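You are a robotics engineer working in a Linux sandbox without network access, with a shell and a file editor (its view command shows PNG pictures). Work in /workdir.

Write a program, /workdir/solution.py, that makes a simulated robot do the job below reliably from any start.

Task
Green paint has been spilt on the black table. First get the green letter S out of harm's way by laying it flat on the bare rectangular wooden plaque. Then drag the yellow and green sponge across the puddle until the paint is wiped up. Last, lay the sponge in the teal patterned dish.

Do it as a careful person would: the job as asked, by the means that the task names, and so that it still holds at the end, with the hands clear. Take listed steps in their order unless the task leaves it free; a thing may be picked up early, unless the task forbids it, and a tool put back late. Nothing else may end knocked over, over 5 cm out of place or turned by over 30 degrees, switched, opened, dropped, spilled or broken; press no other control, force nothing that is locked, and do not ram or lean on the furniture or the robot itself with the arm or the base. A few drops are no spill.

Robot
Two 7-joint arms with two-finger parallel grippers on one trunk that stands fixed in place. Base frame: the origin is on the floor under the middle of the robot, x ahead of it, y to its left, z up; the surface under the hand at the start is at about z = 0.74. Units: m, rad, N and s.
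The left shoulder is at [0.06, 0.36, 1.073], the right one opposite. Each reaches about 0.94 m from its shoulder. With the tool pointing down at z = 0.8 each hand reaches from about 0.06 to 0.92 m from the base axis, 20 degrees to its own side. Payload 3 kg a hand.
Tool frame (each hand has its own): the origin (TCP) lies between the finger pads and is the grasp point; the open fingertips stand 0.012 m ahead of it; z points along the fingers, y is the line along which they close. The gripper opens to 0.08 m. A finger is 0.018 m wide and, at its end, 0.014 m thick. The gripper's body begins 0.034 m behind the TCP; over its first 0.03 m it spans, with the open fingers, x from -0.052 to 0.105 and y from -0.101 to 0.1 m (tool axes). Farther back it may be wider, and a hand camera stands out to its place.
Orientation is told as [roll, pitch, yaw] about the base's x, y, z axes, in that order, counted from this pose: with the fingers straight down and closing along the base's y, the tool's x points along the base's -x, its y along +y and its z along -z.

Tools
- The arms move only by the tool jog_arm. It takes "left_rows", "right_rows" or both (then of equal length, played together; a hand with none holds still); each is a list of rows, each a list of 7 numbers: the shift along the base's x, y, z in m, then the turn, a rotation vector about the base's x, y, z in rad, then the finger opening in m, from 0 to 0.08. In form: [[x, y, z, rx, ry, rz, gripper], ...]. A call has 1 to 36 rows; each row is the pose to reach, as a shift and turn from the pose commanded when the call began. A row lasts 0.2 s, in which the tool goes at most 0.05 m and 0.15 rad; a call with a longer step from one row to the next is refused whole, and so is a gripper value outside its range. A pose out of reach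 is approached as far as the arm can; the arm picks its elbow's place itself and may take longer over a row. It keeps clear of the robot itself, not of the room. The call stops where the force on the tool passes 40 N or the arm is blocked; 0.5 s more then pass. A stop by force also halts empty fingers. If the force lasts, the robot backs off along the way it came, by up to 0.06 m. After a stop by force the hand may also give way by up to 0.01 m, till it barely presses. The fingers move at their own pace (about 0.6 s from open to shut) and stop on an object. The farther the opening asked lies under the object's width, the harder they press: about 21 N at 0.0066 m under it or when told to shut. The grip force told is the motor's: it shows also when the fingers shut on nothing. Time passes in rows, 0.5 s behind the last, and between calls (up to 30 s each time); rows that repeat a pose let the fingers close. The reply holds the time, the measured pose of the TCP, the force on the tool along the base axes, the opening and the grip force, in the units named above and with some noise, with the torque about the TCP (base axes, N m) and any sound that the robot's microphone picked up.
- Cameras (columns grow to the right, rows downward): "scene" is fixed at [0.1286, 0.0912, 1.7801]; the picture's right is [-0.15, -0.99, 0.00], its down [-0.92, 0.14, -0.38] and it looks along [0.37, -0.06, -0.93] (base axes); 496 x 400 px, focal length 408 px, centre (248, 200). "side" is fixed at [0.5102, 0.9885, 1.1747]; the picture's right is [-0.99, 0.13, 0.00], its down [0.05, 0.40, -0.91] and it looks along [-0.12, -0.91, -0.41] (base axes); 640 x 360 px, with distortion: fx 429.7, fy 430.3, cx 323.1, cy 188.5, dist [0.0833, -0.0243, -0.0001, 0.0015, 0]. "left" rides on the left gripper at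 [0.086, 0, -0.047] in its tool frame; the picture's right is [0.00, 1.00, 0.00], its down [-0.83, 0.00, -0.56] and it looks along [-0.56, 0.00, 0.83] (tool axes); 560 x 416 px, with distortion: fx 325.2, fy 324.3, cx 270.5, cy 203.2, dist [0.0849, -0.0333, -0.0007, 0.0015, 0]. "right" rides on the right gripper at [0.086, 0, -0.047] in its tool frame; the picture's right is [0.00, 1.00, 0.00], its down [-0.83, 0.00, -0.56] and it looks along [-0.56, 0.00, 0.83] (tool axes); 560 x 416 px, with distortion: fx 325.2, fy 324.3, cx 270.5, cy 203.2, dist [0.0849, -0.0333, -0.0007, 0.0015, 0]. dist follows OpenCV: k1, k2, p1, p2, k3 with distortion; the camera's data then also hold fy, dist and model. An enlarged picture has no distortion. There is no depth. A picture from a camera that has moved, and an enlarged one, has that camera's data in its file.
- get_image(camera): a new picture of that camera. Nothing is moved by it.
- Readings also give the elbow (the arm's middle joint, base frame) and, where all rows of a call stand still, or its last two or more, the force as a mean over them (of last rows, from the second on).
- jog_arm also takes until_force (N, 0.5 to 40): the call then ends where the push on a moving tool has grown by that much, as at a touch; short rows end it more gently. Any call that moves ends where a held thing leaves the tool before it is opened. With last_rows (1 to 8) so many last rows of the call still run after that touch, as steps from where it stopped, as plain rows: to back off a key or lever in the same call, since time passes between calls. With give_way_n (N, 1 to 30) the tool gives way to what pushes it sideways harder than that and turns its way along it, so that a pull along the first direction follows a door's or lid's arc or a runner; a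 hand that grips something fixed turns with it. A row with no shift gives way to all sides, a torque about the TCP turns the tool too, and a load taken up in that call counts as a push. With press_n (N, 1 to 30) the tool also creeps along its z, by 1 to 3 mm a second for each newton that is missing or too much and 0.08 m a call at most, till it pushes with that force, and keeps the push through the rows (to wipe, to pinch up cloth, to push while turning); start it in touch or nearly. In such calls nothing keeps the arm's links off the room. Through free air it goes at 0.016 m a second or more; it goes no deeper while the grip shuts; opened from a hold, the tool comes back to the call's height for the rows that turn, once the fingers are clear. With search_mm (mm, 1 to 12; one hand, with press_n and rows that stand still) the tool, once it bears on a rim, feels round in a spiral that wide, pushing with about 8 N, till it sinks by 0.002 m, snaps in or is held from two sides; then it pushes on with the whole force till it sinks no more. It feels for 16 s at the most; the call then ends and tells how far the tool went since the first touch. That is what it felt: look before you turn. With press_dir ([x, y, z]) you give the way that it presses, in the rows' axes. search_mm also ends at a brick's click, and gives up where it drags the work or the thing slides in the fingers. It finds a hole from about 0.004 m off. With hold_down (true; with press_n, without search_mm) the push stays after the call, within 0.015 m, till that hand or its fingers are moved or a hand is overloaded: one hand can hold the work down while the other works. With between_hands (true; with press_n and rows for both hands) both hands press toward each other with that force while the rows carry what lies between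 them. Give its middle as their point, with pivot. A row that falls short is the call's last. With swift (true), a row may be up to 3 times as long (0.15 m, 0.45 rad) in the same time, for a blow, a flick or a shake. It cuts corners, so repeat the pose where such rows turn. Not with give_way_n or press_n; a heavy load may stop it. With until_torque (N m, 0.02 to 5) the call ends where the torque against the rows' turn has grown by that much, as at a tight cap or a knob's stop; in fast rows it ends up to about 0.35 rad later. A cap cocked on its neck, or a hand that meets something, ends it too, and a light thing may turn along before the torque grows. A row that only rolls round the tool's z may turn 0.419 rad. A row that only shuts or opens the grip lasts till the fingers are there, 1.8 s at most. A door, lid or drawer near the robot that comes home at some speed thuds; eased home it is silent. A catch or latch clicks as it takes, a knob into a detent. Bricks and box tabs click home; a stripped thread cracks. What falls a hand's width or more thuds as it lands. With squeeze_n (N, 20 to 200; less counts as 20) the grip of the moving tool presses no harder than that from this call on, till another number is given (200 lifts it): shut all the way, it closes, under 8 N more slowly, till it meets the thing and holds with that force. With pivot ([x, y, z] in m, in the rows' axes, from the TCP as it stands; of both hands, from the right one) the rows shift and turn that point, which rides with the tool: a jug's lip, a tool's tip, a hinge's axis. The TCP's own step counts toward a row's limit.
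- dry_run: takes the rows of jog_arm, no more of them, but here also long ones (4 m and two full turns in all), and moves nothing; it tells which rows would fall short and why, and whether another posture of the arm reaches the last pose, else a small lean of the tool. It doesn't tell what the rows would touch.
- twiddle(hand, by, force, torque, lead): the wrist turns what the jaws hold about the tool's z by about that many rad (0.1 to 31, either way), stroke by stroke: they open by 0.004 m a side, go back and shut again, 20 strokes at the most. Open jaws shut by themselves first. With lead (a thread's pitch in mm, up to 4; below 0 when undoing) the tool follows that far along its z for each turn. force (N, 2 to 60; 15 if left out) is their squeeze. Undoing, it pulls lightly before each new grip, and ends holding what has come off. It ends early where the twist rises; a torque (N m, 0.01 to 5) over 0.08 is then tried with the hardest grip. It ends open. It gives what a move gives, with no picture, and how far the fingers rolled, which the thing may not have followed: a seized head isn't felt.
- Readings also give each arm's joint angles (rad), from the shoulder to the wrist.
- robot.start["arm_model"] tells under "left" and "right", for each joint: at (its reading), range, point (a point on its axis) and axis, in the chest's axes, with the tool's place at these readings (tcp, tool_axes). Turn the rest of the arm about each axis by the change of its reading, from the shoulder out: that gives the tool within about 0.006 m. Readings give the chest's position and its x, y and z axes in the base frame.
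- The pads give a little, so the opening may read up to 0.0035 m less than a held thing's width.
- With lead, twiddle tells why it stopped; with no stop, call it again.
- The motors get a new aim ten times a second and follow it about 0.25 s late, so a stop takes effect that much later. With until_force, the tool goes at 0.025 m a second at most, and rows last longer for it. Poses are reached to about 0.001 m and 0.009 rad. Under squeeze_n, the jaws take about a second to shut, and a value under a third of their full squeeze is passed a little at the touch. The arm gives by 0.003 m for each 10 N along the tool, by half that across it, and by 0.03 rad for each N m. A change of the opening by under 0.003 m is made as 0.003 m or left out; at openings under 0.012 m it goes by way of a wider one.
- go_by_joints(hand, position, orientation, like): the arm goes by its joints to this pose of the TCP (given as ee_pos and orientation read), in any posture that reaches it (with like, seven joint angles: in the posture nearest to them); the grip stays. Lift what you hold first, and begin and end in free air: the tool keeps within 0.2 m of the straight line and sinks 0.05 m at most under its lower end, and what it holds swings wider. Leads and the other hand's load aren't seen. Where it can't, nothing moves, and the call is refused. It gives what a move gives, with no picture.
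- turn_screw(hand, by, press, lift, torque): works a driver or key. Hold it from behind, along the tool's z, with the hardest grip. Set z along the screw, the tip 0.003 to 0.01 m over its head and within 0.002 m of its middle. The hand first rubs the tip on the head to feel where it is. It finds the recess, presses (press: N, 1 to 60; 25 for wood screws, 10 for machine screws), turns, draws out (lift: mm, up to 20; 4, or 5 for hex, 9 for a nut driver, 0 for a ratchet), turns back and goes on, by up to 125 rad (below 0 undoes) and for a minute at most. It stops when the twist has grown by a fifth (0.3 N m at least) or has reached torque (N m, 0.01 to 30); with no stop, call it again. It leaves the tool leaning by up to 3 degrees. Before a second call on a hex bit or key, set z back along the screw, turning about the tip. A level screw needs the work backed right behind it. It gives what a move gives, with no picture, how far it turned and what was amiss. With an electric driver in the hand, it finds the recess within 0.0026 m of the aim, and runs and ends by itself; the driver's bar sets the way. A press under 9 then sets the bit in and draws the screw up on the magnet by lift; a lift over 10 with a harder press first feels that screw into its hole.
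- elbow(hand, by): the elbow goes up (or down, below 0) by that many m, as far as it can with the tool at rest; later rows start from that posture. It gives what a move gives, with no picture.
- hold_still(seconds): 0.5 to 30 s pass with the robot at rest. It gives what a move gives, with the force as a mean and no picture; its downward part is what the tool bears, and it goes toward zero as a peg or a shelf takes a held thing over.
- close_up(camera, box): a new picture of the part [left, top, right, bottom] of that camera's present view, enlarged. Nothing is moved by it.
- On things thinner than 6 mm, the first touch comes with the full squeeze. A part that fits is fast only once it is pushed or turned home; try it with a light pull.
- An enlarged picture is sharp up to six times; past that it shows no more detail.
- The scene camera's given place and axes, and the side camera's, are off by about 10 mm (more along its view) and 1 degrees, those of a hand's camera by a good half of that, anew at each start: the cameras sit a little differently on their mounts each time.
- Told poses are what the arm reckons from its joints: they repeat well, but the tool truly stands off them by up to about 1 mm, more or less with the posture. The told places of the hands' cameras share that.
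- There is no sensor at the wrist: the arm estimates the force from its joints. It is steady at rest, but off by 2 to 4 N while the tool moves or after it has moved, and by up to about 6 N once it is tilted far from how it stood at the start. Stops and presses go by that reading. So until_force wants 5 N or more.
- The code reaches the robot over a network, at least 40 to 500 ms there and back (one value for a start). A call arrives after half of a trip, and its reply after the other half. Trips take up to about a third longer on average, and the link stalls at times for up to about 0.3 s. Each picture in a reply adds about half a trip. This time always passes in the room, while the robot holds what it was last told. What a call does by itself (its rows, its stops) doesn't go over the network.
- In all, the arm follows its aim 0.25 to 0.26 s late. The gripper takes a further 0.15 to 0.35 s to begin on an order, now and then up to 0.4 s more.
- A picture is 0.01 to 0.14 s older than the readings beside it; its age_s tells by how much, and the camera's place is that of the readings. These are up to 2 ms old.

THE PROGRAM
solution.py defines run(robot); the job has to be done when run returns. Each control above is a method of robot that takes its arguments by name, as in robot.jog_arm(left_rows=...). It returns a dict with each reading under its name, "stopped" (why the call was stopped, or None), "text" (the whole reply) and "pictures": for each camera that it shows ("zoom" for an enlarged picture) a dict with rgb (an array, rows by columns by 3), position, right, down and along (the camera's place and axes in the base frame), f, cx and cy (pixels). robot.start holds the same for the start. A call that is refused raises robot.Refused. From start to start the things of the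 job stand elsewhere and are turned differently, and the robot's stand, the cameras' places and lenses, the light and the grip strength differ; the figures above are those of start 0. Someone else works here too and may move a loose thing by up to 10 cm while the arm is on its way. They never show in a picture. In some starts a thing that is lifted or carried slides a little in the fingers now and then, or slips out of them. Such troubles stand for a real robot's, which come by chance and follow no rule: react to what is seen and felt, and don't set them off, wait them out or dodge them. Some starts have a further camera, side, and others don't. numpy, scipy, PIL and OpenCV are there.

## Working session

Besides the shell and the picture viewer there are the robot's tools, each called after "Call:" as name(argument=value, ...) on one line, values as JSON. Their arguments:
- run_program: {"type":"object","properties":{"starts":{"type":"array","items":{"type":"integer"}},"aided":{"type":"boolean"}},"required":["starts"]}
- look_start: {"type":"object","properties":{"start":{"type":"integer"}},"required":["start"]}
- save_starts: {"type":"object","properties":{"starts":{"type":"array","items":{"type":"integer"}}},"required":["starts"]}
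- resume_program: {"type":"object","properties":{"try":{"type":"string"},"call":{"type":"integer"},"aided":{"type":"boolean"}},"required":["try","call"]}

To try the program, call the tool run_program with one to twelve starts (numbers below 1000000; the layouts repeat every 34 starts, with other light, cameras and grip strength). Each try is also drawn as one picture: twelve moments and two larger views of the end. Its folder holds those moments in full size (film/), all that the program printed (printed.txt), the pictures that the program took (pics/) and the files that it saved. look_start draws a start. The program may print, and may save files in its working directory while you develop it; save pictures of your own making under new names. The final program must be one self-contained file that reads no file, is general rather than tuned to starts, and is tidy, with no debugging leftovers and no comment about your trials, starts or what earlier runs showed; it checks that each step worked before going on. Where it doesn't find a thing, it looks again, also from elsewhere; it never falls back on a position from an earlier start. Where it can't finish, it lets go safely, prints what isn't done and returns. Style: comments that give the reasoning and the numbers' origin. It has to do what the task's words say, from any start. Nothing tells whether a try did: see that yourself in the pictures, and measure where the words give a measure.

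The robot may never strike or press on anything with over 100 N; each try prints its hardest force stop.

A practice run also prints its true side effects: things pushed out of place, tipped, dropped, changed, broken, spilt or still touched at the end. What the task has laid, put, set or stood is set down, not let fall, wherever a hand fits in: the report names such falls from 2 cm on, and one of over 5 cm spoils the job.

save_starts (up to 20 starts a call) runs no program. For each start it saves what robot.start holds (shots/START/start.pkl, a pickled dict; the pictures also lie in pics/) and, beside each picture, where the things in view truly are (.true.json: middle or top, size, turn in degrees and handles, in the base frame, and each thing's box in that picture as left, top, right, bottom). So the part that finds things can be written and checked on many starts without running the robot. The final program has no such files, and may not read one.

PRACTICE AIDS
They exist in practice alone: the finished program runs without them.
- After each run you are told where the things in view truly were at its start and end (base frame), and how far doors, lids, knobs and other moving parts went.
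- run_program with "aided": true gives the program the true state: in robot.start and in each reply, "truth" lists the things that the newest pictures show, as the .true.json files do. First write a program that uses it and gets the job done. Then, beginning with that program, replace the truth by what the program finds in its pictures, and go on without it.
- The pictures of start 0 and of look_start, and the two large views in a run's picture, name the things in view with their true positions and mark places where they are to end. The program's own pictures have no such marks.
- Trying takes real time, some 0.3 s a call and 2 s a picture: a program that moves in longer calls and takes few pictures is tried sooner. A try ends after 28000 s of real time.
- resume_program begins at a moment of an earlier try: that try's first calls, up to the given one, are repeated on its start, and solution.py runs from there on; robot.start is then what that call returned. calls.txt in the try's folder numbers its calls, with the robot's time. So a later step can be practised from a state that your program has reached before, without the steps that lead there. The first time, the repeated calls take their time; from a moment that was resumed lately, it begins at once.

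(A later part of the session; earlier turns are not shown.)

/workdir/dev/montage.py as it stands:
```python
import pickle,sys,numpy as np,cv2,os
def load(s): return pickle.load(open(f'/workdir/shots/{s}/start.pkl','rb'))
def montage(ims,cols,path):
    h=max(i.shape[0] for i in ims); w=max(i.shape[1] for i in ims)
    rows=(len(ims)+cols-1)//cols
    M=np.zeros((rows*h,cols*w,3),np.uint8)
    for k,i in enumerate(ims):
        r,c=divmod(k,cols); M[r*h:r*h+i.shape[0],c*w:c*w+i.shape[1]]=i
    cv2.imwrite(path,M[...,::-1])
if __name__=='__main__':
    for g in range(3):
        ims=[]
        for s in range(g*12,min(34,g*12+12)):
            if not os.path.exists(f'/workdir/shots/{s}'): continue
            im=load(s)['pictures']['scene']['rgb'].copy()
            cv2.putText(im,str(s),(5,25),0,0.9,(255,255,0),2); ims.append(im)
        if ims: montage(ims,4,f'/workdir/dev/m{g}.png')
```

```bash
cd /workdir/dev; cat p4_job.py
```

```text
# --------------------------------------------------------------------- job

# How a thing is held. grip: the hand's pose in its frame. wide, shut, loose:
# the openings to go down with, to hold it, and to let it go. ease: the rise
# between touching down and letting go. carry: the least TCP height for
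# carrying. box: the room that it takes, given as in BODY.
Hold = namedtuple("Hold", "grip wide shut loose ease carry box")

HOLDS = {
    # The letter is wider than the gripper opens, so a finger goes into each of
    # its two bays (3 mm to spare) and they pinch the 0.028 spine between. It is
    # carried just over the things that stand round it, of which a tub is 0.054 high.
    LETTER: Hold(Pose(np.array([-0.003, 0.0, 0.022]), about_z(np.radians(-104))),
                 0.0355, 0.0, 0.033, 0.0, TABLE + 0.09, (0.0, 0.07, 0.08, -0.022)),
    # The sponge is pinched across its width with about 7 N, which leaves its
    # face flat, and so high that the fingertips stay clear of table and dish.
    # Eased up by 3 mm they are over the dish's rim, and can't wedge in it as they open.
    SPONGE: Hold(Pose(np.array([0.0, 0.0, 0.026]), about_z(0.0)),
                 0.076, 0.038, 0.068, 0.003, TABLE + 0.06, (0.0, 0.047, 0.034, -0.026)),
}

TRIES = 10      # at each step; enough for a few mishaps and several rounds of wiping
FEW = 6         # so many cells of paint are a drop or two, or the camera's grain
SWATH = 0.037   # half the width that a stroke is counted on to clean; the sponge's is 0.046


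class Job:
    def __init__(self, robot):
        self.robot = robot
        self.left, self.right = Hand(robot, "left"), Hand(robot, "right")
        self.scene = None
        self.known = {}                     # the pose at which each thing was last seen
        self.laid = set()                   # the things that were set down by hand
        self.obstacles = np.empty((0, 3))   # points of what stands on the table
        self.crumbs = np.empty((0, 3))      # and of the specks that lie round the puddle
        self.dish_mapped = False            # whether what stands round the dish is among them
        self.blocked = []                   # hand poses at which a descent met something
        self.puddle = None                  # the middle of the spill
        self.to_wipe = None                 # points of paint that the sponge has yet to pass over

    # ---- finding things

    def overview(self):
        for hand in (self.left, self.right):
            hand.park()
        self.scene = View(self.robot.get_image(camera="scene")["pictures"]["scene"], np.zeros(6))
        return [self.scene]

    def look_around(self, hand, pose, step):
        """Views all round, from turning the hand on the spot."""
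        views, middle = [], pose.yaw - hand.twist(pose)
        for twist in np.arange(-2.4, 2.41, step) * (1 if hand.twist(pose) < 0 else -1):
            turned = Pose(pose.place, about_z(middle + twist))
            if hand.load:
                self.carry(hand, turned, pose.place[2])
            else:
                hand.travel(turned)
            views.append(hand.look())
        return views

    def outlooks(self, hand, fresh=False):
        """Sets of views to look for something in, the cheapest first."""
        if self.scene and not fresh:
            yield [self.scene]
        yield self.overview()
        for y in (0.0, 0.35 * hand.sign):
            yield self.look_around(hand, Pose.flat([0.55, y], TABLE + 0.33, 0.0), 1.2)

    def find(self, hand, thing):
        """Measure the thing's pose with the empty hand, wherever it lies now."""
        def guesses():
            if thing in self.known:
                yield self.known[thing].place
            for views in self.outlooks(hand, fresh=thing in self.known):
                found = detect(thing, views)
                if found:
                    yield found.pose.place

        for place in guesses():
            found = self.measure(hand, thing, place)
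            if found and found.support > 0.6 and found.extent > 0.4:
                hand.calibrated = True
                self.known[thing] = found.pose
                return found.pose
        raise Setback(f"the {thing.name} was not found")

    def measure(self, hand, thing, place):
        """Fit the thing to views from two sides; from three, to calibrate the camera."""
        lowest = TABLE + (0.28 if thing is DISH else 0.16)   # from where it just fills the view
        sides = [(0.10, 0.4), (0.05, -0.5), (0.0, -1.4)] if not hand.calibrated else [(0.08, 0.2), (0.03, -1.2)]
        area, views = around(place, 0.25), []
        for rise, turn in sides:
            hand.travel(hand.vantage(at_height(place, TABLE), lowest + rise, turn * hand.sign))
            views.append(hand.look())
            if thing is PLAQUE and LETTER in self.known:
                views[-1].block(views[-1].silhouette(LETTER, self.known[LETTER]), 3)
            found = detect(thing, views[-1:], area)
            if found is None:
                return None
            place = found.pose.place
        if hand.calibrated:
            return detect_anyhow(thing, views, around(place, 0.14))
        return calibrate(thing, found.pose, views)

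    def still_there(self, hand, thing, support, shift):
        """Whether the hand sees so large a share of the thing's edges, within
        this shift of where it was last seen."""
        found = fit(thing, self.known[thing], [hand.look()], reaches=(0.006, 0.003, 0.002))
        return found.support > support and lies_alike(found.pose, self.known[thing], shift)

    def survey(self, hand, centre):
        """Add what stands under and ahead of the hand at this pose to the map."""
        views = []
        for offset in ([0.03, 0.0, 0.0], [-0.03, 0.05, 0.0], [-0.03, -0.05, 0.0]):
            hand.travel(Pose(centre.to_base(offset), centre.turn))
            views.append(hand.look())
            views[-1].block(views[-1].rated(sponge_colours) > 0.5, 6)   # the sponge won't stay
        self.obstacles = np.vstack([self.obstacles, standing_points(views, centre.to_base([0.15, 0.0, 0.0]))])

    # ---- moving things

    def roomiest(self, hand, poses, costs):
        """Of the hand's poses, the one that best combines room round the gripper
        (15 mm is plenty) with a low cost, which is given in m of room."""
        def worth(option):
            pose, cost = option
            tried = any(pose.distance(other) < 0.012 for other in self.blocked)
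            return min(gap(self.obstacles, pose, BODY), 0.015) - cost - 0.02 * tried

        options = [(pose, cost) for pose, cost in zip(poses, costs) if hand.reaches(pose)]
        if not options:
            raise Setback(f"the {hand.side} hand does not reach there")
        return max(options, key=worth)[0]

    def pick(self, hand, thing):
        hold, pose = HOLDS[thing], self.known[thing]
        grips = [hold.grip, half_turned(hold.grip)]
        options = [pose.then(grip) for grip in grips]
        choice = self.roomiest(hand, options, [0.001 * abs(hand.twist(option)) for option in options])
        grip = grips[choice is options[1]]
        hand.opening = hold.wide
        # Two looks on the way down: someone may just be moving the thing.
        for rise, go in ((0.06, hand.travel), (0.033, hand.move)):
            go(pose.then(grip.raised(rise)))
            if not self.still_there(hand, thing, 0.4, 0.005):
                raise Setback(f"the {thing.name} has moved")
        goal = pose.then(grip)
        # The force reading drifts, so only a touch that is felt twice counts.
        if hand.feel(goal, 8) > 0.003 and hand.feel(goal, 8) > 0.005:
            self.blocked.append(goal)
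            raise Setback(f"the fingers met something on their way round the {thing.name}")
        hand.set_fingers(hold.shut)
        if not hand.holding:
            raise Setback(f"the fingers closed without the {thing.name}")
        hand.load, hand.grip, hand.taken_at = thing, grip, goal
        self.laid.discard(thing)
        hand.move(hand.aim.at(max(hold.carry, goal.place[2] + 0.03)), step=0.015)

    def carry(self, hand, goal, lowest=TABLE):
        """Bring the load over the goal, as low as the map allows: should it
        slip, it then has not far to fall."""
        hold = HOLDS[hand.load]
        path, height = hand.line(hand.aim, goal, 0.02), max(lowest, hold.carry)
        while height < TRAVEL and min(gap(self.obstacles, p.at(height), BODY + [hold.box]) for p in path) < 0.008:
            height += 0.01
        level = max(height, hand.aim.place[2])
        hand.move(hand.aim.at(level), goal.at(level), goal.at(height), step=0.025)

    def touch_down(self, hand, goal):
        """Lower the load till it bears. It may have slid 0.02 down in the fingers, or 0.01 up."""
        floor = goal.raised(-0.012)
        short = hand.feel(floor)
        if short > 0.016:   # higher than expected, so maybe just drift of the force reading
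            short = hand.feel(floor)
        if short > 0.032:
            self.blocked.append(goal)
            raise Setback(f"something is in the way of the {hand.load.name}")
        if short < 0.0015:
            raise Setback(f"there is nothing under the {hand.load.name}")

    @staticmethod
    def release(hand):
        hold, hand.load = HOLDS[hand.load], None
        hand.move(hand.aim.raised(hold.ease))
        hand.set_fingers(max(hold.loose, hand.width + 0.005))
        hand.move(hand.aim.raised(0.04), step=0.008)
        hand.set_fingers(0.08)

    def place_on(self, hand, support):
        """The hand's pose that lays its load along the support. In the dish the
        sponge can lie off the middle and a little askew, to make room for the gripper."""
        if support is PLAQUE:
            lies = [(Pose.flat([0.0, 0.0], PLAQUE.height, 0.0), 0.0)]
        else:
            lies = [(Pose.flat([x, 0.0], DISH_FLOOR, yaw), 0.1 * abs(x) + 0.025 * abs(yaw))
                    for x in np.linspace(-0.042, 0.042, 13) for yaw in np.linspace(-0.24, 0.24, 7)]
        lies += [(half_turned(lie), cost) for lie, cost in lies]
        poses = [self.known[support].then(lie).then(hand.grip) for lie, _ in lies]
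        return self.roomiest(hand, poses, [cost + 0.0005 * abs(hand.twist(pose))
                                           for pose, (_, cost) in zip(poses, lies)])

    def lay(self, hand, support):
        """Lay the load on the support, after seeing that this is still in its place."""
        thing, goal = hand.load, self.place_on(hand, support)
        # The load leaves the camera a mere strip of view. From this far along the
        # hand's x off its middle, the strip shows the support's sides and an end.
        peek = 0.0 if support is PLAQUE else -0.04
        self.carry(hand, Pose(self.known[support].place + goal.turn.apply([peek, 0.0, 0.0]), goal.turn))
        if not self.still_there(hand, support, 0.65, 0.008):
            views = self.look_around(hand, goal.at(TABLE + 0.11), 0.48)
            found = detect(support, views, around(goal.place, 0.3))
            if found is None or found.support < 0.4:
                raise Setback(f"the {support.name} is no longer in view")
            if not lies_alike(found.pose, self.known[support], 0.006):
                self.known[support] = found.pose
                raise Setback(f"the {support.name} has moved")
        self.carry(hand, goal)
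        self.touch_down(hand, goal)
        self.known[thing] = hand.pose.then(hand.grip.inverse())
        self.release(hand)
        self.laid.add(thing)

    def fetch(self, hand, thing):
        if not hand.load:
            self.find(hand, thing)
            self.pick(hand, thing)

    # ---- wiping

    def paint_views(self, place):
        """The left hand's views of a place from three sides."""
        views = []
        for turn in (0.7, -0.1, -0.9):
            self.left.travel(self.left.vantage(place, TABLE + 0.27, turn))
            views.append(self.left.look())
        return views

    def find_puddle(self):
        """Measure the puddle, and map what stands round it."""
        for views in self.outlooks(self.left):
            rough = puddle_in(views, at_height(grid(*WORK_AREA, CELL), TABLE))
            if rough is None:
                continue
            place = rough.mean(axis=0)
            close_views = self.paint_views(place)
            points = puddle_in(close_views, table_around(place, 0.16))
            if points is not None:
                middle = points.mean(axis=0)
                self.survey(self.left, self.left.vantage(middle, TABLE + 0.32, 0.0))
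                self.left.park()
                # Glints on the wet paint pass for things that stand or lie there.
                wet = cKDTree(points[:, :2])
                self.obstacles, self.crumbs = (found[wet.query(found[:, :2])[0] > 0.004] for found in
                                               (self.obstacles, crumbs_in(close_views, table_around(middle, 0.25))))
                self.puddle, self.to_wipe = middle, points
                return
        raise Setback("the puddle was not found")

    def paint_left(self):
        """Points of the paint that is still on the table."""
        away = self.known[DISH].place - self.puddle
        self.carry(self.right, Pose(self.puddle + 0.25 * away / np.linalg.norm(away), self.right.aim.turn))
        views = self.paint_views(self.puddle)
        self.left.park()
        for view in views:   # the other letters have patterns of much the same green
            standing = np.zeros(view.usable.shape, np.uint8)
            for pixel in np.clip(np.nan_to_num(view.project(self.obstacles), nan=-99), -99, 9999):
                cv2.circle(standing, (int(pixel[0]), int(pixel[1])), 4, 1, -1)
            view.block(standing, 2)
        cells = table_around(self.puddle, 0.17)
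        return cells[(painted(views, cells, paint) > 0) & (np.linalg.norm(cells - self.puddle, axis=-1) < 0.17)]

    def plan_stroke(self, points):
        """The stroke that passes over most of the points and touches nothing:
        its first and last pose and which points it covers, or None.

        It runs along the line that the fingers close on, so that a finger pushes
        the sponge, and if there is room, from dry table to dry table."""
        hand, hold, options = self.right, HOLDS[SPONGE], []
        for yaw in np.radians(np.arange(0, 360, 15)):
            frame = Pose.flat(points.mean(axis=0), TABLE + hold.grip.place[2], yaw)
            across, along = frame.from_base(points)[:, :2].T
            for lane in np.arange(across.min() - SWATH, across.max() + SWATH, 0.005):
                covered = np.abs(across - lane) < SWATH
                if not covered.any():
                    continue
                gain = covered.sum() * (1 - 3 * abs(across[covered].mean() - lane) - np.ptp(along[covered]))
                # The sponge reaches 0.032 ahead of the TCP; a shorter lead is a poorer stroke.
                for lead, worth in ((0.04, 1.0), (0.02, 0.4), (0.0, 0.2)):
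                    ends = [frame.to_base([lane, y, 0.0])
                            for y in (along[covered].min() - lead, along[covered].max() + lead)]
                    options.append((gain * worth - 0.01 * abs(hand.twist(frame)), ends, frame.turn, covered))
        options.sort(key=lambda option: -option[0])
        near = self.obstacles[np.linalg.norm(self.obstacles - self.puddle, axis=1) < 0.4]
        # Crumbs are left where they lie, unless the paint can't be got at otherwise.
        for avoided in (np.vstack([near, self.crumbs]), near):
            for _, ends, turn, covered in options:
                # Paint is pushed away from the robot, since the table's edge is on its side.
                first, last = (Pose(end, turn) for end in sorted(ends, key=lambda end: end[0]))
                middle, sweep = Pose(np.mean(ends, axis=0), turn), np.linalg.norm(ends[1] - ends[0]) / 2
                if hand.reaches(first) and hand.reaches(last) and gap(avoided, middle, BODY + [hold.box], sweep) > 0.004:
                    return first, last, covered
        return None

    def stroke(self, first, last):
        """Drag the sponge there and back, pressed down with 6 N, at 0.03 m/s."""
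        hand = self.right
        self.carry(hand, first)
        self.touch_down(hand, first)
        back = Pose(first.place + 0.04 * (last.place - first.place) / np.linalg.norm(last.place - first.place), first.turn)
        for goal in (last, back):
            stopped = hand.follow(hand.line(hand.aim, goal.at(hand.aim.place[2]), 0.006), press_n=6)
            if stopped:
                raise Setback(f"a stroke ended early: {stopped}")
        hand.move(hand.aim.at(HOLDS[SPONGE].carry), step=0.015)

    # ---- the three steps; each does what is due, and tells whether it has seen the result

    def letter_on_plaque(self):
        hand = self.left
        if not hand.load:
            letter, plaque = self.find(hand, LETTER), self.find(hand, PLAQUE)
            x, y, z = plaque.from_base(letter.place)
            if (LETTER in self.laid and letter.tilt < 0.04 and abs(z - PLAQUE.height) < 0.004
                    and np.hypot(x, y) < 0.015 and abs(wrap(letter.yaw - plaque.yaw, np.pi)) < 0.25):
                hand.park()
                return True
            self.pick(hand, LETTER)
        self.lay(hand, PLAQUE)
        return False

    def paint_wiped(self):
        hand = self.right
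        if self.puddle is None:
            self.find_puddle()
        if not self.dish_mapped:
            self.find_dish()
        self.fetch(hand, SPONGE)
        while len(self.to_wipe) > FEW:
            plan = self.plan_stroke(self.to_wipe)
            if plan is None:
                break
            first, last, covered = plan
            self.stroke(first, last)
            self.to_wipe = self.to_wipe[~covered]
        self.to_wipe = self.paint_left()
        print(f"paint left: {len(self.to_wipe) * CELL ** 2 * 1e4:.1f} cm2")
        return len(self.to_wipe) <= FEW

    def find_dish(self):
        hand = self.right
        place = self.find(hand, DISH).place
        # From this high the rim of a crate beside the dish is well in view.
        self.survey(hand, Pose.flat(place, TABLE + 0.43, hand.bearing(place)))
        self.dish_mapped = True

    def sponge_in_dish(self):
        hand = self.right
        if not hand.load:
            dish, sponge = self.find(hand, DISH), self.find(hand, SPONGE)
            x, y, z = dish.from_base(sponge.place)
            if SPONGE in self.laid and abs(x) < 0.055 and abs(y) < 0.015 and z < 0.014 and sponge.tilt < 0.2:
                hand.park()
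                return True
            self.pick(hand, SPONGE)
        self.lay(hand, DISH)
        return False

    # ---- keeping at it

    def recover(self, hand):
        """Get the hand clear, straight up, from wherever a setback left it."""
        if hand.load:
            hand.move(hand.aim.at(max(hand.aim.place[2], HOLDS[hand.load].carry)), step=0.015)
            return
        hand.follow(hand.line(hand.aim, hand.aim.at(max(hand.aim.place[2], TABLE + 0.1)), 0.015))
        hand.set_fingers(0.08)

    def persist(self, step):
        for _ in range(TRIES):
            try:
                for hand in (self.left, self.right):
                    if hand.aim.place[2] < TABLE + 0.1:
                        self.recover(hand)
                if step():
                    return True
            except (Setback, self.robot.Refused) as setback:
                print(setback)
        return False

    def withdraw(self):
        """Put back whatever is still held, and take the hands out of the way."""
        for hand in (self.left, self.right):
            if hand.load:
                self.carry(hand, hand.taken_at)
                self.touch_down(hand, hand.taken_at)
                self.release(hand)
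            hand.park()
        return True


def run(robot):
    job = Job(robot)
    # No wiping starts while the letter is in harm's way; the sponge goes into its dish in any case.
    letter = job.persist(job.letter_on_plaque)
    wiped = letter and job.persist(job.paint_wiped)
    sponge = letter and job.persist(job.sponge_in_dish)
    letter = letter and job.persist(job.letter_on_plaque)   # it has to be there still
    job.persist(job.withdraw)
    undone = [what for done, what in ((letter, "the letter S is not on the plaque"),
                                      (wiped, "the paint is not all wiped up"),
                                      (sponge, "the sponge is not in the dish")) if not done]
    print("Not done: " + "; ".join(undone) if undone else "Done.")
```

```bash
cd /workdir/dev; cat hook.py runlib.py build.sh; ls; ls ../runs
```

```text
# ---- development hook: detailed log into a file
import time as _time
_log = open("dev_log.txt", "w")
def _p(*a):
    print(*a, file=_log, flush=True)
def _fmt(x):
    if isinstance(x, Pose):
        return "P(%.4f %.4f %.4f y%.1f t%.1f)" % (*x.place, np.degrees(x.yaw), np.degrees(x.tilt))
    if isinstance(x, Fit):
        return "Fit(%s s%.2f e%.2f)" % (_fmt(x.pose), x.support, x.extent)
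    if isinstance(x, Thing): return x.name
    if isinstance(x, Hand): return x.side
    if isinstance(x, np.ndarray): return str(np.round(x * 1.0, 4)) if x.size < 7 else "arr%s" % (x.shape,)
    if isinstance(x, (tuple, list)): return "[" + ", ".join(map(_fmt, x)) + "]" if len(x) < 5 else "list%d" % len(x)
    if isinstance(x, (float, np.floating)): return "%.4f" % x
    if isinstance(x, (View, Job)): return "."
    return str(x)
def _trace(cls, name):
    f = cls.__dict__[name]
    static = isinstance(f, staticmethod)
    f = f.__func__ if static else f
    def g(*a, **k):
        try:
            r = f(*a, **k)
        except Setback as e:
            _p("  ", name, *map(_fmt, a), "RAISED", e); raise
        _p("  ", name, *map(_fmt, a), "->", _fmt(r)); return r
    setattr(cls, name, staticmethod(g) if static else g)
for _n in ("measure", "pick", "roomiest", "touch_down", "release", "plan_stroke", "paint_left", "find_puddle", "lay"):
    _trace(Job, _n)
_trace(Hand, "feel")
_fit = fit
def fit(thing, pose, views, free=False, reaches=(0.012, 0.007, 0.004, 0.002)):
    r = _fit(thing, pose, views, free, reaches)
    if reaches == (0.006, 0.003, 0.002): _p("   still?", thing.name, _fmt(r), "shift %.4f" % np.linalg.norm(r.pose.place - pose.place))
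    return r
class _Spy:
    def __init__(s, r):
        s.r = r; s.start = r.start; s.Refused = r.Refused; s.n = 0; s.T = {}
    def jog_arm(s, **k):
        s.n += 1; r = s.r.jog_arm(**k); h = "left" if "left_rows" in k else "right"
        _p(s.n, "t%.1f" % r["t"], h, len(k[h + "_rows"]), {a: b for a, b in k.items() if "rows" not in a} or "", r[h + "_ee_pos"], r[h + "_orientation"],
           "F", r[h + "_wrist_force"], r[h + "_gripper_width"], r[h + "_gripper_force"], (r["stopped"] or "")[:90])
        return r
    def get_image(s, **k):
        s.n += 1; r = s.r.get_image(**k); _p(s.n, "picture", k["camera"])
        for t in r.get("truth", []):
            if "centre" in t and t["name"] in ("daisy letter", "bare plaque", "sponge", "patterned dish"):
                v = (t["centre"], t.get("yaw"), t.get("tilt"))
                if s.T.get(t["name"]) != v: _p("      TRUTH", t["name"], *v)
                s.T[t["name"]] = v
        return r
_run = run
def run(robot):
    import pickle
    jobs = []
    init = Job.__init__
    def init2(self, r): init(self, r); jobs.append(self)
    Job.__init__ = init2
    try:
        _run(_Spy(robot))
    finally:
        j = jobs[0]
        pickle.dump(dict(obstacles=j.obstacles, left=j.left.mount, right=j.right.mount, puddle=j.puddle, crumbs=j.crumbs), open("state.pkl", "wb"))
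        _p("mounts", np.round(j.left.mount * 1000, 1), np.round(j.right.mount * 1000, 1), "cpu", _time.process_time())
import sys,glob,json,pickle,re
sys.path.insert(0,'/workdir/dev')
import numpy as np, cv2
from montage import montage
def pics(run):
    """call number -> picture dict"""
    d='/workdir/runs/'+run
    calls=[int(l.split()[0]) for l in open(d+'/calls.txt') if 'get_image' in l or 'close_up' in l]
    fs=sorted(f for f in glob.glob(d+'/pics/*.png') if not f.split('/')[-1].startswith('000'))
    out={}
    for n,f in zip(calls[-len(fs):],fs):
        p=json.load(open(f[:-4]+'.json')); p={k:(np.array(v) if isinstance(v,list) else v) for k,v in p.items()}
        p['rgb']=cv2.imread(f)[...,::-1].copy(); p['cam']=f[:-4].split('_')[-1]; out[n]=p
    return out
def state(run): return pickle.load(open('/workdir/runs/'+run+'/state.pkl','rb'))
def label(im,t):
    im=im.copy(); cv2.putText(im,str(t),(5,20),0,0.6,(255,255,0),2); return im
def overlay(thing,pose,v,zoom=2,size=140):
    import prog
    e=prog.find_edges(thing,pose,v,.003); m=np.abs(prog.misses(e,pose))<1.0+.001*v.pixels_per_m
    im=cv2.resize((v.picture['rgb']*(.5+.5*v.usable[...,None])).astype(np.uint8),None,fx=zoom,fy=zoom,interpolation=cv2.INTER_CUBIC)
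    z=lambda p:(int((p[0]+.5)*zoom),int((p[1]+.5)*zoom))
    for h in (0,thing.height):
        for p in v.project(pose.to_base(prog.at_height(thing.rim,h))): cv2.circle(im,z(p),0,(255,0,255),-1)
    for p,g in zip(e.pixels,m): cv2.circle(im,z(p),1,(255,255,255) if g else (255,0,0),-1)
    c=z(v.project(pose.to_base([0,0,thing.height/2]))); s=size*zoom
    im=cv2.copyMakeBorder(im,s,s,s,s,cv2.BORDER_CONSTANT)
    return im[c[1]:c[1]+2*s,c[0]:c[0]+2*s]
if __name__=='__main__':
    P=pics(sys.argv[1]); montage([label(P[int(n)]['rgb'],n) for n in sys.argv[3:]],int(sys.argv[2]),'/workdir/dev/a.png')
#!/bin/bash
# build.sh [dev]: assemble solution.py, with the logging hook if asked
cd /workdir/dev
cat p1_vision.py p2_maps.py p3_hand.py p4_job.py > prog.py
cp prog.py ../solution.py
[ "$1" = dev ] && cat hook.py >> ../solution.py
python -m py_compile ../solution.py && rm -rf ../__pycache__ && wc -l prog.py
a.png
b.png
base.py
build.sh
colstat.py
gather.py
geo.py
hook.py
m0.png
m1.png
m2.png
montage.py
p1_vision.py
p2_maps.py
p3_hand.py
p4_job.py
prog.py
runlib.py
s0.npy
show.py
showlog.py
spoly.py
t7.py
t_dims.py
t_grip.py
t_hand.py
t_hand2.py
t_held.py
t_ov.py
t_paint.py
t_rel.py
t_scene.py
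t_x.py
truth.py
003_start0
004_start0
005_start0
006_start1
006_start10
006_start11
006_start12
006_start2
006_start3
006_start4
006_start5
006_start6
006_start7
006_start8
006_start9
007_start1
007_start10
007_start13
007_start19
007_start20
007_start29
007_start3
007_start6
007_start8
009_start0
009_start3
010_start0
010_start4
011_start1
011_start20
011_start5
011_start6
012_start10
012_start2
012_start29
012_start5
012_start8
012_start9
```

```bash
cd /workdir/dev; cat t_x.py; grep -n "measure\|TRUTH" ../runs/012_start2/dev_log.txt | head -60
```

```text
from runlib import *
from prog import *
run='012_start2'; P=pics(run); st=state(run); ims=[]
S=Pose.flat([.4666,.4095],.758,np.radians(58.6)); pl=Pose.flat([.4684,.4085],.74,np.radians(58.1))
for n in (11,36,38):
    v=View(P[n],st['left'])
    if n>13: v.block(v.silhouette(LETTER,S),3)
    ims.append(overlay(PLAQUE,pl,v))
sp=Pose.flat([.4823,-.3471],.745,np.radians(16.2))
for n in (163,165):
    v=View(P[n],st['right']); ims.append(overlay(SPONGE,sp,v,zoom=3,size=93))
ims.append(cv2.resize(np.repeat((v.rated(whole_sponge)*255).astype(np.uint8)[...,None],3,2),(560,416)))
montage(ims,3,'/workdir/dev/a.png')
4:      TRUTH daisy letter [0.72, 0.062, 0.758] -83.0 0
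5:      TRUTH bare plaque [0.468, 0.409, 0.749] -121.0 0
6:      TRUTH sponge [0.458, -0.111, 0.756] None None
7:      TRUTH patterned dish [0.483, -0.348, 0.75] 16.0 0
14:   measure . left letter S [0.7317 0.0538 0.74  ] -> Fit(P(0.7200 0.0605 0.7400 y6.4 t0.0) s0.90 e2.58)
19:   measure . left plaque [0.4743 0.4065 0.74  ] -> Fit(P(0.4677 0.4090 0.7400 y58.1 t0.0) s0.77 e1.54)
35:      TRUTH daisy letter [0.468, 0.412, 0.826] -31.0 0
51:      TRUTH daisy letter [0.466, 0.41, 0.776] -31.0 0
54:   measure . left letter S [0.4676 0.4087 0.7582] -> Fit(P(0.4666 0.4095 0.7580 y58.6 t0.0) s0.90 e1.71)
59:   measure . left plaque [0.4677 0.409  0.74  ] -> Fit(P(0.4684 0.4085 0.7400 y58.1 t0.0) s0.55 e0.44)
66:   measure . left plaque [ 0.7219 -0.1623  0.74  ] RAISED the left hand fell short of its goal: out of reach
71:   measure . left letter S [0.4666 0.4095 0.758 ] -> Fit(P(0.4666 0.4096 0.7580 y58.6 t0.0) s0.91 e1.72)
76:   measure . left plaque [0.4677 0.409  0.74  ] -> Fit(P(0.4684 0.4084 0.7400 y58.2 t0.0) s0.58 e0.46)
83:   measure . left plaque [ 0.7215 -0.1615  0.74  ] RAISED the left hand fell short of its goal: out of reach
88:   measure . left letter S [0.4666 0.4096 0.758 ] -> Fit(P(0.4669 0.4095 0.7580 y58.6 t0.0) s0.91 e1.71)
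93:   measure . left plaque [0.4677 0.409  0.74  ] -> Fit(P(0.4686 0.4085 0.7400 y58.0 t0.0) s0.66 e0.54)
115:   measure . right dish [ 0.4909 -0.3624  0.74  ] -> Fit(P(0.4827 -0.3475 0.7400 y16.3 t0.0) s1.00 e3.00)
126:   measure . right sponge [ 0.4649 -0.1236  0.74  ] -> Fit(P(0.4584 -0.1103 0.7400 y55.5 t0.0) s0.97 e1.94)
167:      TRUTH sponge [0.498, -0.169, 0.787] None None
194:      TRUTH sponge [0.498, -0.17, 0.787] None None
205:      TRUTH sponge [0.444, -0.358, 0.786] None None
221:      TRUTH sponge [0.482, -0.347, 0.761] None None
224:   measure . right dish [ 0.4827 -0.3475  0.74  ] -> Fit(P(0.4823 -0.3472 0.7400 y16.4 t0.0) s1.00 e2.00)
229:   measure . right sponge [ 0.4835 -0.3471  0.7444] -> Fit(P(0.4823 -0.3471 0.7450 y16.2 t0.0) s0.57 e1.15)
237:   measure . right sponge [ 0.4749 -0.3702  0.74  ] -> Fit(P(0.4822 -0.3461 0.7450 y16.0 t0.0) s0.50 e1.01)
253:   measure . right sponge [ 0.4812 -0.3509  0.74  ] -> Fit(P(0.4822 -0.3463 0.7450 y16.2 t0.0) s0.51 e1.03)
269:   measure . right sponge [ 0.4821 -0.3475  0.74  ] -> Fit(P(0.4823 -0.3469 0.7450 y16.3 t0.0) s0.56 e1.13)
274:   measure . right dish [ 0.4823 -0.3472  0.74  ] -> Fit(P(0.4825 -0.3473 0.7400 y16.4 t0.0) s1.00 e1.99)
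279:   measure . right sponge [ 0.4835 -0.3471  0.7444] -> Fit(P(0.4823 -0.3471 0.7450 y16.4 t0.0) s0.60 e1.19)
287:   measure . right sponge [ 0.475  -0.3703  0.74  ] -> Fit(P(0.4819 -0.3462 0.7450 y15.9 t0.0) s0.51 e1.02)
303:   measure . right sponge [ 0.4809 -0.3509  0.74  ] -> Fit(P(0.4823 -0.3461 0.7450 y15.9 t0.0) s0.50 e1.01)
319:   measure . right sponge [ 0.4822 -0.3472  0.74  ] -> Fit(P(0.4820 -0.3455 0.7450 y15.2 t0.0) s0.46 e0.93)
324:   measure . right dish [ 0.4825 -0.3473  0.74  ] -> Fit(P(0.4828 -0.3471 0.7400 y16.4 t0.0) s1.00 e1.99)
329:   measure . right sponge [ 0.4835 -0.3471  0.7444] -> Fit(P(0.4825 -0.3470 0.7450 y16.3 t0.0) s0.57 e1.14)
337:   measure . right sponge [ 0.475  -0.3702  0.74  ] -> Fit(P(0.4820 -0.3460 0.7450 y15.9 t0.0) s0.50 e1.01)
353:   measure . right sponge [ 0.481  -0.3511  0.74  ] -> Fit(P(0.4823 -0.3463 0.7450 y15.8 t0.0) s0.49 e0.97)
369:   measure . right sponge [ 0.4823 -0.3474  0.74  ] -> Fit(P(0.4822 -0.3459 0.7450 y16.1 t0.0) s0.47 e0.95)
374:   measure . right dish [ 0.4828 -0.3471  0.74  ] -> Fit(P(0.4828 -0.3471 0.7400 y16.4 t0.0) s1.00 e2.00)
379:   measure . right sponge [ 0.4835 -0.3471  0.7444] -> Fit(P(0.4823 -0.3464 0.7450 y15.9 t0.0) s0.52 e1.04)
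387:   measure . right sponge [ 0.4751 -0.3702  0.74  ] -> Fit(P(0.4824 -0.3465 0.7450 y16.3 t0.0) s0.53 e1.06)
403:   measure . right sponge [ 0.4814 -0.3508  0.74  ] -> Fit(P(0.4824 -0.3466 0.7450 y16.2 t0.0) s0.50 e1.01)
419:   measure . right sponge [ 0.4823 -0.3473  0.74  ] -> Fit(P(0.4821 -0.3455 0.7450 y15.0 t0.0) s0.44 e0.88)
424:   measure . right dish [ 0.4828 -0.3471  0.74  ] -> Fit(P(0.4827 -0.3473 0.7400 y16.4 t0.0) s1.00 e1.99)
429:   measure . right sponge [ 0.4835 -0.3471  0.7444] -> Fit(P(0.4824 -0.3470 0.7450 y16.3 t0.0) s0.53 e1.06)
437:   measure . right sponge [ 0.4748 -0.3703  0.74  ] -> Fit(P(0.4821 -0.3464 0.7450 y16.3 t0.0) s0.51 e1.03)
453:   measure . right sponge [ 0.4812 -0.3509  0.74  ] -> Fit(P(0.4822 -0.3465 0.7450 y16.3 t0.0) s0.53 e1.06)
469:   measure . right sponge [ 0.4822 -0.3474  0.74  ] -> Fit(P(0.4819 -0.3456 0.7450 y15.3 t0.0) s0.46 e0.92)
474:   measure . right dish [ 0.4827 -0.3473  0.74  ] -> Fit(P(0.4827 -0.3473 0.7400 y16.4 t0.0) s1.00 e2.00)
479:   measure . right sponge [ 0.4835 -0.3471  0.7444] -> Fit(P(0.4822 -0.3460 0.7450 y15.5 t0.0) s0.47 e0.95)
487:   measure . right sponge [ 0.4749 -0.3704  0.74  ] -> Fit(P(0.4823 -0.3464 0.7450 y16.1 t0.0) s0.51 e1.02)
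503:   measure . right sponge [ 0.4811 -0.3509  0.74  ] -> Fit(P(0.4824 -0.3466 0.7450 y16.2 t0.0) s0.55 e1.11)
519:   measure . right sponge [ 0.4821 -0.3474  0.74  ] -> Fit(P(0.4822 -0.3458 0.7450 y15.9 t0.0) s0.49 e0.97)
524:   measure . right dish [ 0.4827 -0.3473  0.74  ] -> Fit(P(0.4827 -0.3472 0.7400 y16.4 t0.0) s1.00 e1.99)
529:   measure . right sponge [ 0.4835 -0.3471  0.7444] -> Fit(P(0.4824 -0.3465 0.7450 y15.9 t0.0) s0.54 e1.07)
537:   measure . right sponge [ 0.4751 -0.3702  0.74  ] -> Fit(P(0.4825 -0.3465 0.7450 y16.3 t0.0) s0.52 e1.04)
553:   measure . right sponge [ 0.4812 -0.3508  0.74  ] -> Fit(P(0.4823 -0.3464 0.7450 y16.2 t0.0) s0.53 e1.06)
569:   measure . right sponge [ 0.4822 -0.3476  0.74  ] -> Fit(P(0.4823 -0.3466 0.7450 y16.3 t0.0) s0.53 e1.06)
574:   measure . right dish [ 0.4827 -0.3472  0.74  ] -> Fit(P(0.4827 -0.3473 0.7400 y16.4 t0.0) s1.00 e2.00)
579:   measure . right sponge [ 0.4835 -0.3471  0.7444] -> Fit(P(0.4823 -0.3465 0.7450 y16.1 t0.0) s0.53 e1.05)
587:   measure . right sponge [ 0.4751 -0.3703  0.74  ] -> Fit(P(0.4825 -0.3467 0.7450 y16.2 t0.0) s0.53 e1.05)
```

```bash
cd /workdir/dev; for r in 011_start1 011_start20 011_start5 011_start6 012_start10 012_start5 012_start8 012_start9 012_start29; do echo == $r; grep "measure\|still" ../runs/$r/dev_log.txt | sed 's/ \. / /; s/\[.*\] -> //' | cut -c1-110; done
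```

```text
== 011_start1
   measure left letter S Fit(P(0.6884 0.0239 0.7400 y0.3 t0.0) s0.80 e2.31)
   measure left plaque Fit(P(0.4938 0.3958 0.7400 y70.8 t0.0) s0.79 e1.57)
   still? letter S Fit(P(0.6879 0.0239 0.7400 y0.2 t0.0) s0.67 e0.49) shift 0.0006
   still? letter S Fit(P(0.6881 0.0244 0.7400 y0.3 t0.0) s0.58 e0.30) shift 0.0006
   still? plaque Fit(P(0.4931 0.3923 0.7400 y70.8 t0.0) s0.79 e0.24) shift 0.0036
   measure left letter S Fit(P(0.4924 0.3966 0.7580 y73.0 t0.0) s0.89 e1.71)
   measure left plaque Fit(P(0.4944 0.3958 0.7400 y70.9 t0.0) s0.69 e0.56)
   measure right dish Fit(P(0.5148 -0.3879 0.7400 y84.8 t0.0) s0.99 e2.96)
   measure right sponge Fit(P(0.4894 -0.0891 0.7400 y40.2 t0.0) s0.94 e1.87)
   still? sponge Fit(P(0.4911 -0.0886 0.7400 y40.0 t0.0) s0.94 e0.94) shift 0.0018
   still? sponge Fit(P(0.4911 -0.0883 0.7400 y40.3 t0.0) s0.92 e0.86) shift 0.0019
   still? dish Fit(P(0.5148 -0.3879 0.7400 y84.8 t0.0) s0.00 e0.00) shift 0.0000
   still? dish Fit(P(0.5153 -0.3866 0.7400 y84.7 t0.0) s1.00 e0.21) shift 0.0013
   release right RAISED the right hand fell short of its goal: stopped in row 2 (right hand): the held thing l
   lay right dish RAISED the right hand fell short of its goal: stopped in row 2 (right hand): the held thing 
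   measure right dish Fit(P(0.5150 -0.3879 0.7400 y84.8 t0.0) s0.99 e1.98)
   measure right sponge Fit(P(0.5141 -0.4272 0.7498 y72.1 t1.7) s0.76 e1.53)
   still? sponge Fit(P(0.5144 -0.4271 0.7498 y71.2 t1.7) s0.62 e0.62) shift 0.0003
   still? sponge Fit(P(0.5148 -0.4275 0.7498 y70.8 t1.7) s0.47 e0.44) shift 0.0008
   still? dish Fit(P(0.5137 -0.3877 0.7400 y84.3 t0.0) s1.00 e0.22) shift 0.0013
   measure right dish Fit(P(0.5149 -0.3879 0.7400 y84.8 t0.0) s0.99 e1.97)
   measure right sponge Fit(P(0.5182 -0.3455 0.7499 y98.8 t2.3) s0.82 e1.64)
   measure left letter S Fit(P(0.4923 0.3969 0.7580 y73.1 t0.0) s0.88 e1.68)
   measure left plaque Fit(P(0.4944 0.3956 0.7400 y70.8 t0.0) s0.72 e0.58)
== 011_start20
   measure left letter S Fit(P(0.6880 0.0239 0.7400 y0.4 t0.0) s0.85 e2.43)
   measure left plaque Fit(P(0.4777 0.4217 0.7400 y106.7 t0.0) s0.83 e1.66)
   still? letter S Fit(P(0.6877 0.0242 0.7400 y0.3 t0.0) s0.88 e0.66) shift 0.0004
   still? letter S Fit(P(0.6873 0.0241 0.7400 y0.4 t0.0) s0.75 e0.45) shift 0.0007
   still? plaque Fit(P(0.4790 0.4190 0.7400 y106.6 t0.0) s0.76 e0.21) shift 0.0030
   measure left letter S Fit(P(0.4758 0.4221 0.7580 y109.3 t0.0) s0.93 e1.77)
   measure left plaque Fit(P(0.4782 0.4212 0.7400 y106.7 t0.0) s0.77 e0.59)
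   measure right dish Fit(P(0.5424 -0.3720 0.7400 y86.4 t0.0) s1.00 e2.99)
   measure right sponge Fit(P(0.4612 -0.1278 0.7400 y155.8 t0.0) s0.93 e1.86)
   still? sponge Fit(P(0.4576 -0.1275 0.7400 y155.6 t0.0) s0.94 e0.94) shift 0.0035
   still? sponge Fit(P(0.4573 -0.1277 0.7400 y155.8 t0.0) s0.85 e0.74) shift 0.0038
   still? dish Fit(P(0.5425 -0.3720 0.7400 y86.3 t0.0) s1.00 e0.29) shift 0.0001
   measure right dish Fit(P(0.5427 -0.3723 0.7400 y86.3 t0.0) s1.00 e1.99)
   measure right sponge Fit(P(0.5438 -0.3300 0.7497 y90.4 t3.0) s0.86 e1.72)
   measure left letter S Fit(P(0.4759 0.4222 0.7580 y109.2 t0.0) s0.94 e1.79)
   measure left plaque Fit(P(0.4784 0.4215 0.7400 y106.8 t0.0) s0.78 e0.59)
== 011_start5
   measure left letter S Fit(P(0.6887 0.0239 0.7400 y0.3 t0.0) s0.84 e2.41)
   measure left plaque Fit(P(0.4652 0.3393 0.7400 y86.4 t0.0) s0.84 e1.68)
   still? letter S Fit(P(0.6885 0.0240 0.7400 y0.2 t0.0) s0.82 e0.60) shift 0.0003
   still? letter S Fit(P(0.6887 0.0238 0.7400 y0.4 t0.0) s0.85 e0.47) shift 0.0001
   still? plaque Fit(P(0.4656 0.3368 0.7400 y86.3 t0.0) s0.74 e0.18) shift 0.0026
   measure left letter S Fit(P(0.4640 0.3385 0.7580 y89.2 t0.0) s0.93 e1.79)
   measure left plaque Fit(P(0.4658 0.3389 0.7400 y86.4 t0.0) s0.80 e0.64)
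   measure right dish Fit(P(0.4466 -0.2862 0.7400 y88.7 t0.0) s0.93 e2.78)
   measure right sponge Fit(P(0.5138 -0.1152 0.7400 y174.0 t0.0) s0.99 e1.98)
   still? sponge Fit(P(0.5143 -0.1158 0.7400 y173.7 t0.0) s0.99 e0.99) shift 0.0008
   still? sponge Fit(P(0.5141 -0.1159 0.7400 y174.1 t0.0) s0.98 e0.92) shift 0.0008
   still? dish Fit(P(0.4468 -0.2846 0.7400 y88.6 t0.0) s0.96 e0.31) shift 0.0016
   measure right dish Fit(P(0.4463 -0.2864 0.7400 y88.8 t0.0) s0.88 e1.76)
   measure right sponge Fit(P(0.4478 -0.2879 0.7450 y89.3 t0.0) s0.75 e1.51)
   measure left letter S Fit(P(0.4643 0.3386 0.7580 y89.1 t0.0) s0.91 e1.74)
   measure left plaque Fit(P(0.4657 0.3391 0.7400 y86.4 t0.0) s0.80 e0.64)
== 011_start6
   measure left letter S Fit(P(0.7382 -0.0261 0.7400 y0.5 t0.0) s0.80 e2.27)
   measure left plaque Fit(P(0.5190 0.3190 0.7400 y29.7 t0.0) s0.85 e1.69)
   still? letter S Fit(P(0.7378 -0.0259 0.7400 y0.2 t0.0) s0.62 e0.44) shift 0.0005
   still? letter S Fit(P(0.7372 -0.0264 0.7400 y0.2 t0.0) s0.68 e0.34) shift 0.0010
   still? plaque Fit(P(0.5175 0.3169 0.7400 y29.6 t0.0) s0.75 e0.21) shift 0.0025
   measure left letter S Fit(P(0.5179 0.3185 0.7580 y30.1 t0.0) s0.89 e1.66)
   measure left plaque Fit(P(0.5192 0.3185 0.7400 y29.7 t0.0) s0.76 e0.64)
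   measure right dish Fit(P(0.5483 -0.3531 0.7400 y77.7 t0.0) s0.93 e2.79)
   measure right sponge Fit(P(0.4900 -0.1341 0.7400 y171.6 t0.0) s0.99 e1.99)
   still? sponge Fit(P(0.4911 -0.1355 0.7400 y171.1 t0.0) s0.98 e0.94) shift 0.0018
   still? sponge Fit(P(0.4909 -0.1356 0.7400 y171.1 t0.0) s0.71 e0.58) shift 0.0017
   still? dish Fit(P(0.5490 -0.3516 0.7400 y77.6 t0.0) s0.98 e0.30) shift 0.0017
   measure right dish Fit(P(0.5486 -0.3532 0.7400 y77.7 t0.0) s0.93 e1.86)
   measure right sponge Fit(P(0.5497 -0.3532 0.7450 y78.6 t0.0) s0.70 e1.40)
   measure left letter S Fit(P(0.5179 0.3190 0.7580 y30.2 t0.0) s0.90 e1.68)
   measure left plaque Fit(P(0.5194 0.3185 0.7400 y29.7 t0.0) s0.77 e0.62)
== 012_start10
   measure left letter S Fit(P(0.7428 0.0140 0.7400 y1.7 t0.0) s0.83 e2.39)
   measure left plaque Fit(P(0.5100 0.3393 0.7400 y12.4 t0.0) s0.83 e1.66)
   still? letter S Fit(P(0.7425 0.0144 0.7400 y1.5 t0.0) s0.60 e0.44) shift 0.0005
   still? letter S Fit(P(0.7432 0.0145 0.7400 y1.5 t0.0) s0.75 e0.37) shift 0.0007
   still? plaque Fit(P(0.5070 0.3383 0.7400 y12.4 t0.0) s0.78 e0.20) shift 0.0032
   measure left letter S Fit(P(0.5095 0.3398 0.7580 y14.3 t0.0) s0.91 e1.72)
   measure left plaque Fit(P(0.5107 0.3390 0.7400 y12.3 t0.0) s0.79 e0.55)
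   measure right dish Fit(P(0.5602 -0.3801 0.7400 y93.9 t0.0) s0.97 e2.90)
   measure right sponge Fit(P(0.5932 -0.1725 0.7400 y32.8 t0.0) s0.90 e1.79)
   still? sponge Fit(P(0.5942 -0.1719 0.7400 y32.8 t0.0) s0.96 e0.96) shift 0.0012
   still? sponge Fit(P(0.5947 -0.1714 0.7400 y32.7 t0.0) s0.94 e0.86) shift 0.0018
   still? dish Fit(P(0.5592 -0.3797 0.7400 y93.9 t0.0) s1.00 e0.38) shift 0.0011
   measure right dish Fit(P(0.5602 -0.3803 0.7400 y93.8 t0.0) s0.98 e1.96)
   measure right sponge Fit(P(0.5560 -0.3384 0.7497 y93.2 t0.6) s0.85 e1.69)
   measure left letter S Fit(P(0.5094 0.3398 0.7580 y14.2 t0.0) s0.91 e1.74)
   measure left plaque Fit(P(0.5105 0.3389 0.7400 y12.4 t0.0) s0.77 e0.54)
== 012_start5
   measure left letter S Fit(P(0.6890 0.0241 0.7400 y0.2 t0.0) s0.84 e2.41)
   measure left plaque Fit(P(0.4649 0.3398 0.7400 y86.3 t0.0) s0.78 e1.56)
   still? letter S Fit(P(0.6889 0.0244 0.7400 y0.1 t0.0) s0.85 e0.61) shift 0.0003
   still? letter S Fit(P(0.6888 0.0243 0.7400 y0.2 t0.0) s0.85 e0.45) shift 0.0003
   still? plaque Fit(P(0.4653 0.3375 0.7400 y86.3 t0.0) s0.80 e0.20) shift 0.0023
   measure left letter S Fit(P(0.4649 0.3396 0.7580 y87.0 t0.0) s0.94 e1.79)
   measure left plaque Fit(P(0.4655 0.3397 0.7400 y86.3 t0.0) s0.85 e0.71)
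   measure right dish Fit(P(0.4468 -0.2863 0.7400 y88.7 t0.0) s0.93 e2.79)
   measure right sponge Fit(P(0.5141 -0.1150 0.7400 y173.9 t0.0) s1.00 e2.00)
   still? sponge Fit(P(0.5136 -0.1158 0.7400 y173.7 t0.0) s0.99 e0.99) shift 0.0009
   still? sponge Fit(P(0.5136 -0.1156 0.7400 y174.1 t0.0) s0.95 e0.91) shift 0.0007
   still? dish Fit(P(0.4468 -0.2851 0.7400 y88.6 t0.0) s0.87 e0.28) shift 0.0013
   measure right dish Fit(P(0.4465 -0.2865 0.7400 y88.8 t0.0) s0.87 e1.74)
   measure right sponge Fit(P(0.4494 -0.2887 0.7450 y88.5 t0.0) s0.70 e1.41)
   measure left letter S Fit(P(0.4650 0.3395 0.7580 y87.1 t0.0) s0.94 e1.79)
   measure left plaque Fit(P(0.4657 0.3398 0.7400 y86.3 t0.0) s0.85 e0.71)
== 012_start8
   measure left letter S Fit(P(0.6388 0.0242 0.7400 y0.6 t0.0) s0.83 e2.38)
   measure left plaque Fit(P(0.4402 0.3699 0.7400 y90.4 t0.0) s0.88 e1.76)
   still? letter S Fit(P(0.6388 0.0250 0.7400 y0.5 t0.0) s0.81 e0.60) shift 0.0008
   still? letter S Fit(P(0.6384 0.0252 0.7400 y0.5 t0.0) s0.64 e0.39) shift 0.0011
   still? plaque Fit(P(0.4400 0.3672 0.7400 y90.4 t0.0) s0.86 e0.31) shift 0.0027
   measure left letter S Fit(P(0.4385 0.3706 0.7580 y93.0 t0.0) s0.94 e1.79)
   measure left plaque Fit(P(0.4406 0.3697 0.7400 y90.5 t0.0) s0.80 e0.64)
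   measure right dish Fit(P(0.4573 -0.3912 0.7400 y112.5 t0.0) s0.95 e2.84)
   measure right sponge Fit(P(0.4275 -0.1428 0.7400 y29.2 t0.0) s0.94 e1.87)
   still? sponge Fit(P(0.4275 -0.1411 0.7400 y29.3 t0.0) s0.89 e0.89) shift 0.0017
   still? sponge Fit(P(0.4282 -0.1417 0.7400 y28.9 t0.0) s0.77 e0.67) shift 0.0014
   still? dish Fit(P(0.4568 -0.3903 0.7400 y112.6 t0.0) s1.00 e0.39) shift 0.0010
   measure right dish Fit(P(0.4571 -0.3910 0.7400 y112.5 t0.0) s0.99 e1.98)
   measure right sponge Fit(P(0.4480 -0.3713 0.7450 y112.4 t0.0) s0.84 e1.68)
   measure left letter S Fit(P(0.4386 0.3707 0.7580 y92.9 t0.0) s0.94 e1.79)
   measure left plaque Fit(P(0.4403 0.3697 0.7400 y90.4 t0.0) s0.82 e0.68)
== 012_start9
   measure left letter S Fit(P(0.5632 0.0162 0.7400 y-2.5 t0.0) s0.79 e2.26)
   measure left plaque Fit(P(0.3807 0.3392 0.7400 y84.5 t0.0) s0.88 e1.76)
   still? letter S Fit(P(0.5591 0.0093 0.7400 y-10.7 t0.0) s0.05 e0.04) shift 0.0080
   measure left letter S Fit(P(0.4999 -0.0199 0.7400 y-2.0 t0.0) s0.80 e1.56)
   measure left plaque Fit(P(0.3811 0.3390 0.7400 y84.5 t0.0) s0.85 e1.71)
   still? letter S Fit(P(0.4990 -0.0203 0.7400 y-2.0 t0.0) s0.77 e0.56) shift 0.0010
   still? letter S Fit(P(0.4992 -0.0200 0.7400 y-2.0 t0.0) s0.55 e0.27) shift 0.0007
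   measure left letter S Fit(P(0.4987 -0.0188 0.7400 y-1.6 t0.0) s0.78 e1.47)
   measure left plaque Fit(P(0.3810 0.3392 0.7400 y84.5 t0.0) s0.86 e1.72)
   still? letter S Fit(P(0.4983 -0.0191 0.7400 y-1.7 t0.0) s0.82 e0.59) shift 0.0005
   still? letter S Fit(P(0.4980 -0.0187 0.7400 y-1.7 t0.0) s0.68 e0.34) shift 0.0007
   still? plaque Fit(P(0.3814 0.3356 0.7400 y84.4 t0.0) s0.77 e0.21) shift 0.0036
   measure left letter S Fit(P(0.3803 0.3384 0.7580 y84.7 t0.0) s0.94 e1.79)
   measure left plaque Fit(P(0.3812 0.3389 0.7400 y84.6 t0.0) s0.84 e0.70)
   measure right dish Fit(P(0.3991 -0.3744 0.7400 y82.6 t0.0) s0.95 e2.86)
   measure right sponge Fit(P(0.3497 -0.1215 0.7400 y47.7 t0.0) s0.99 e1.99)
   still? sponge Fit(P(0.3505 -0.1209 0.7400 y47.8 t0.0) s0.96 e0.96) shift 0.0010
   still? sponge Fit(P(0.3510 -0.1206 0.7400 y47.5 t0.0) s0.85 e0.75) shift 0.0016
   still? dish Fit(P(0.3996 -0.3732 0.7400 y82.4 t0.0) s1.00 e0.32) shift 0.0013
   measure right dish Fit(P(0.3994 -0.3748 0.7400 y82.5 t0.0) s1.00 e2.00)
   measure right sponge Fit(P(0.4006 -0.3739 0.7450 y82.8 t0.0) s0.62 e1.24)
   measure left letter S Fit(P(0.3806 0.3383 0.7580 y84.8 t0.0) s0.94 e1.79)
   measure left plaque Fit(P(0.3812 0.3391 0.7400 y84.6 t0.0) s0.83 e0.72)
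== 012_start29
   measure left letter S Fit(P(0.7392 0.0250 0.7400 y0.1 t0.0) s0.83 e2.37)
   measure left plaque Fit(P(0.5368 0.3941 0.7400 y-1.7 t0.0) s0.84 e1.68)
   still? letter S Fit(P(0.7409 0.0317 0.7400 y-2.9 t0.0) s0.06 e0.05) shift 0.0069
   measure left letter S [0.7392 0.025  0.74  ] RAISED the left hand fell short of its goal: out of reach
   measure left letter S [0.7392 0.025  0.74  ] RAISED the left hand fell short of its goal: out of reach
   measure left letter S [0.7392 0.025  0.74  ] RAISED the left hand fell short of its goal: out of reach
   measure left letter S [0.7392 0.025  0.74  ] RAISED the left hand fell short of its goal: out of reach
   measure left letter S [0.7392 0.025  0.74  ] RAISED the left hand fell short of its goal: out of reach
   measure left letter S [0.7392 0.025  0.74  ] RAISED the left hand fell short of its goal: out of reach
   measure left letter S [0.7392 0.025  0.74  ] RAISED the left hand fell short of its goal: out of reach
   measure left letter S [0.7392 0.025  0.74  ] RAISED the left hand fell short of its goal: out of reach
   measure left letter S [0.7392 0.025  0.74  ] RAISED the left hand fell short of its goal: out of reach
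```

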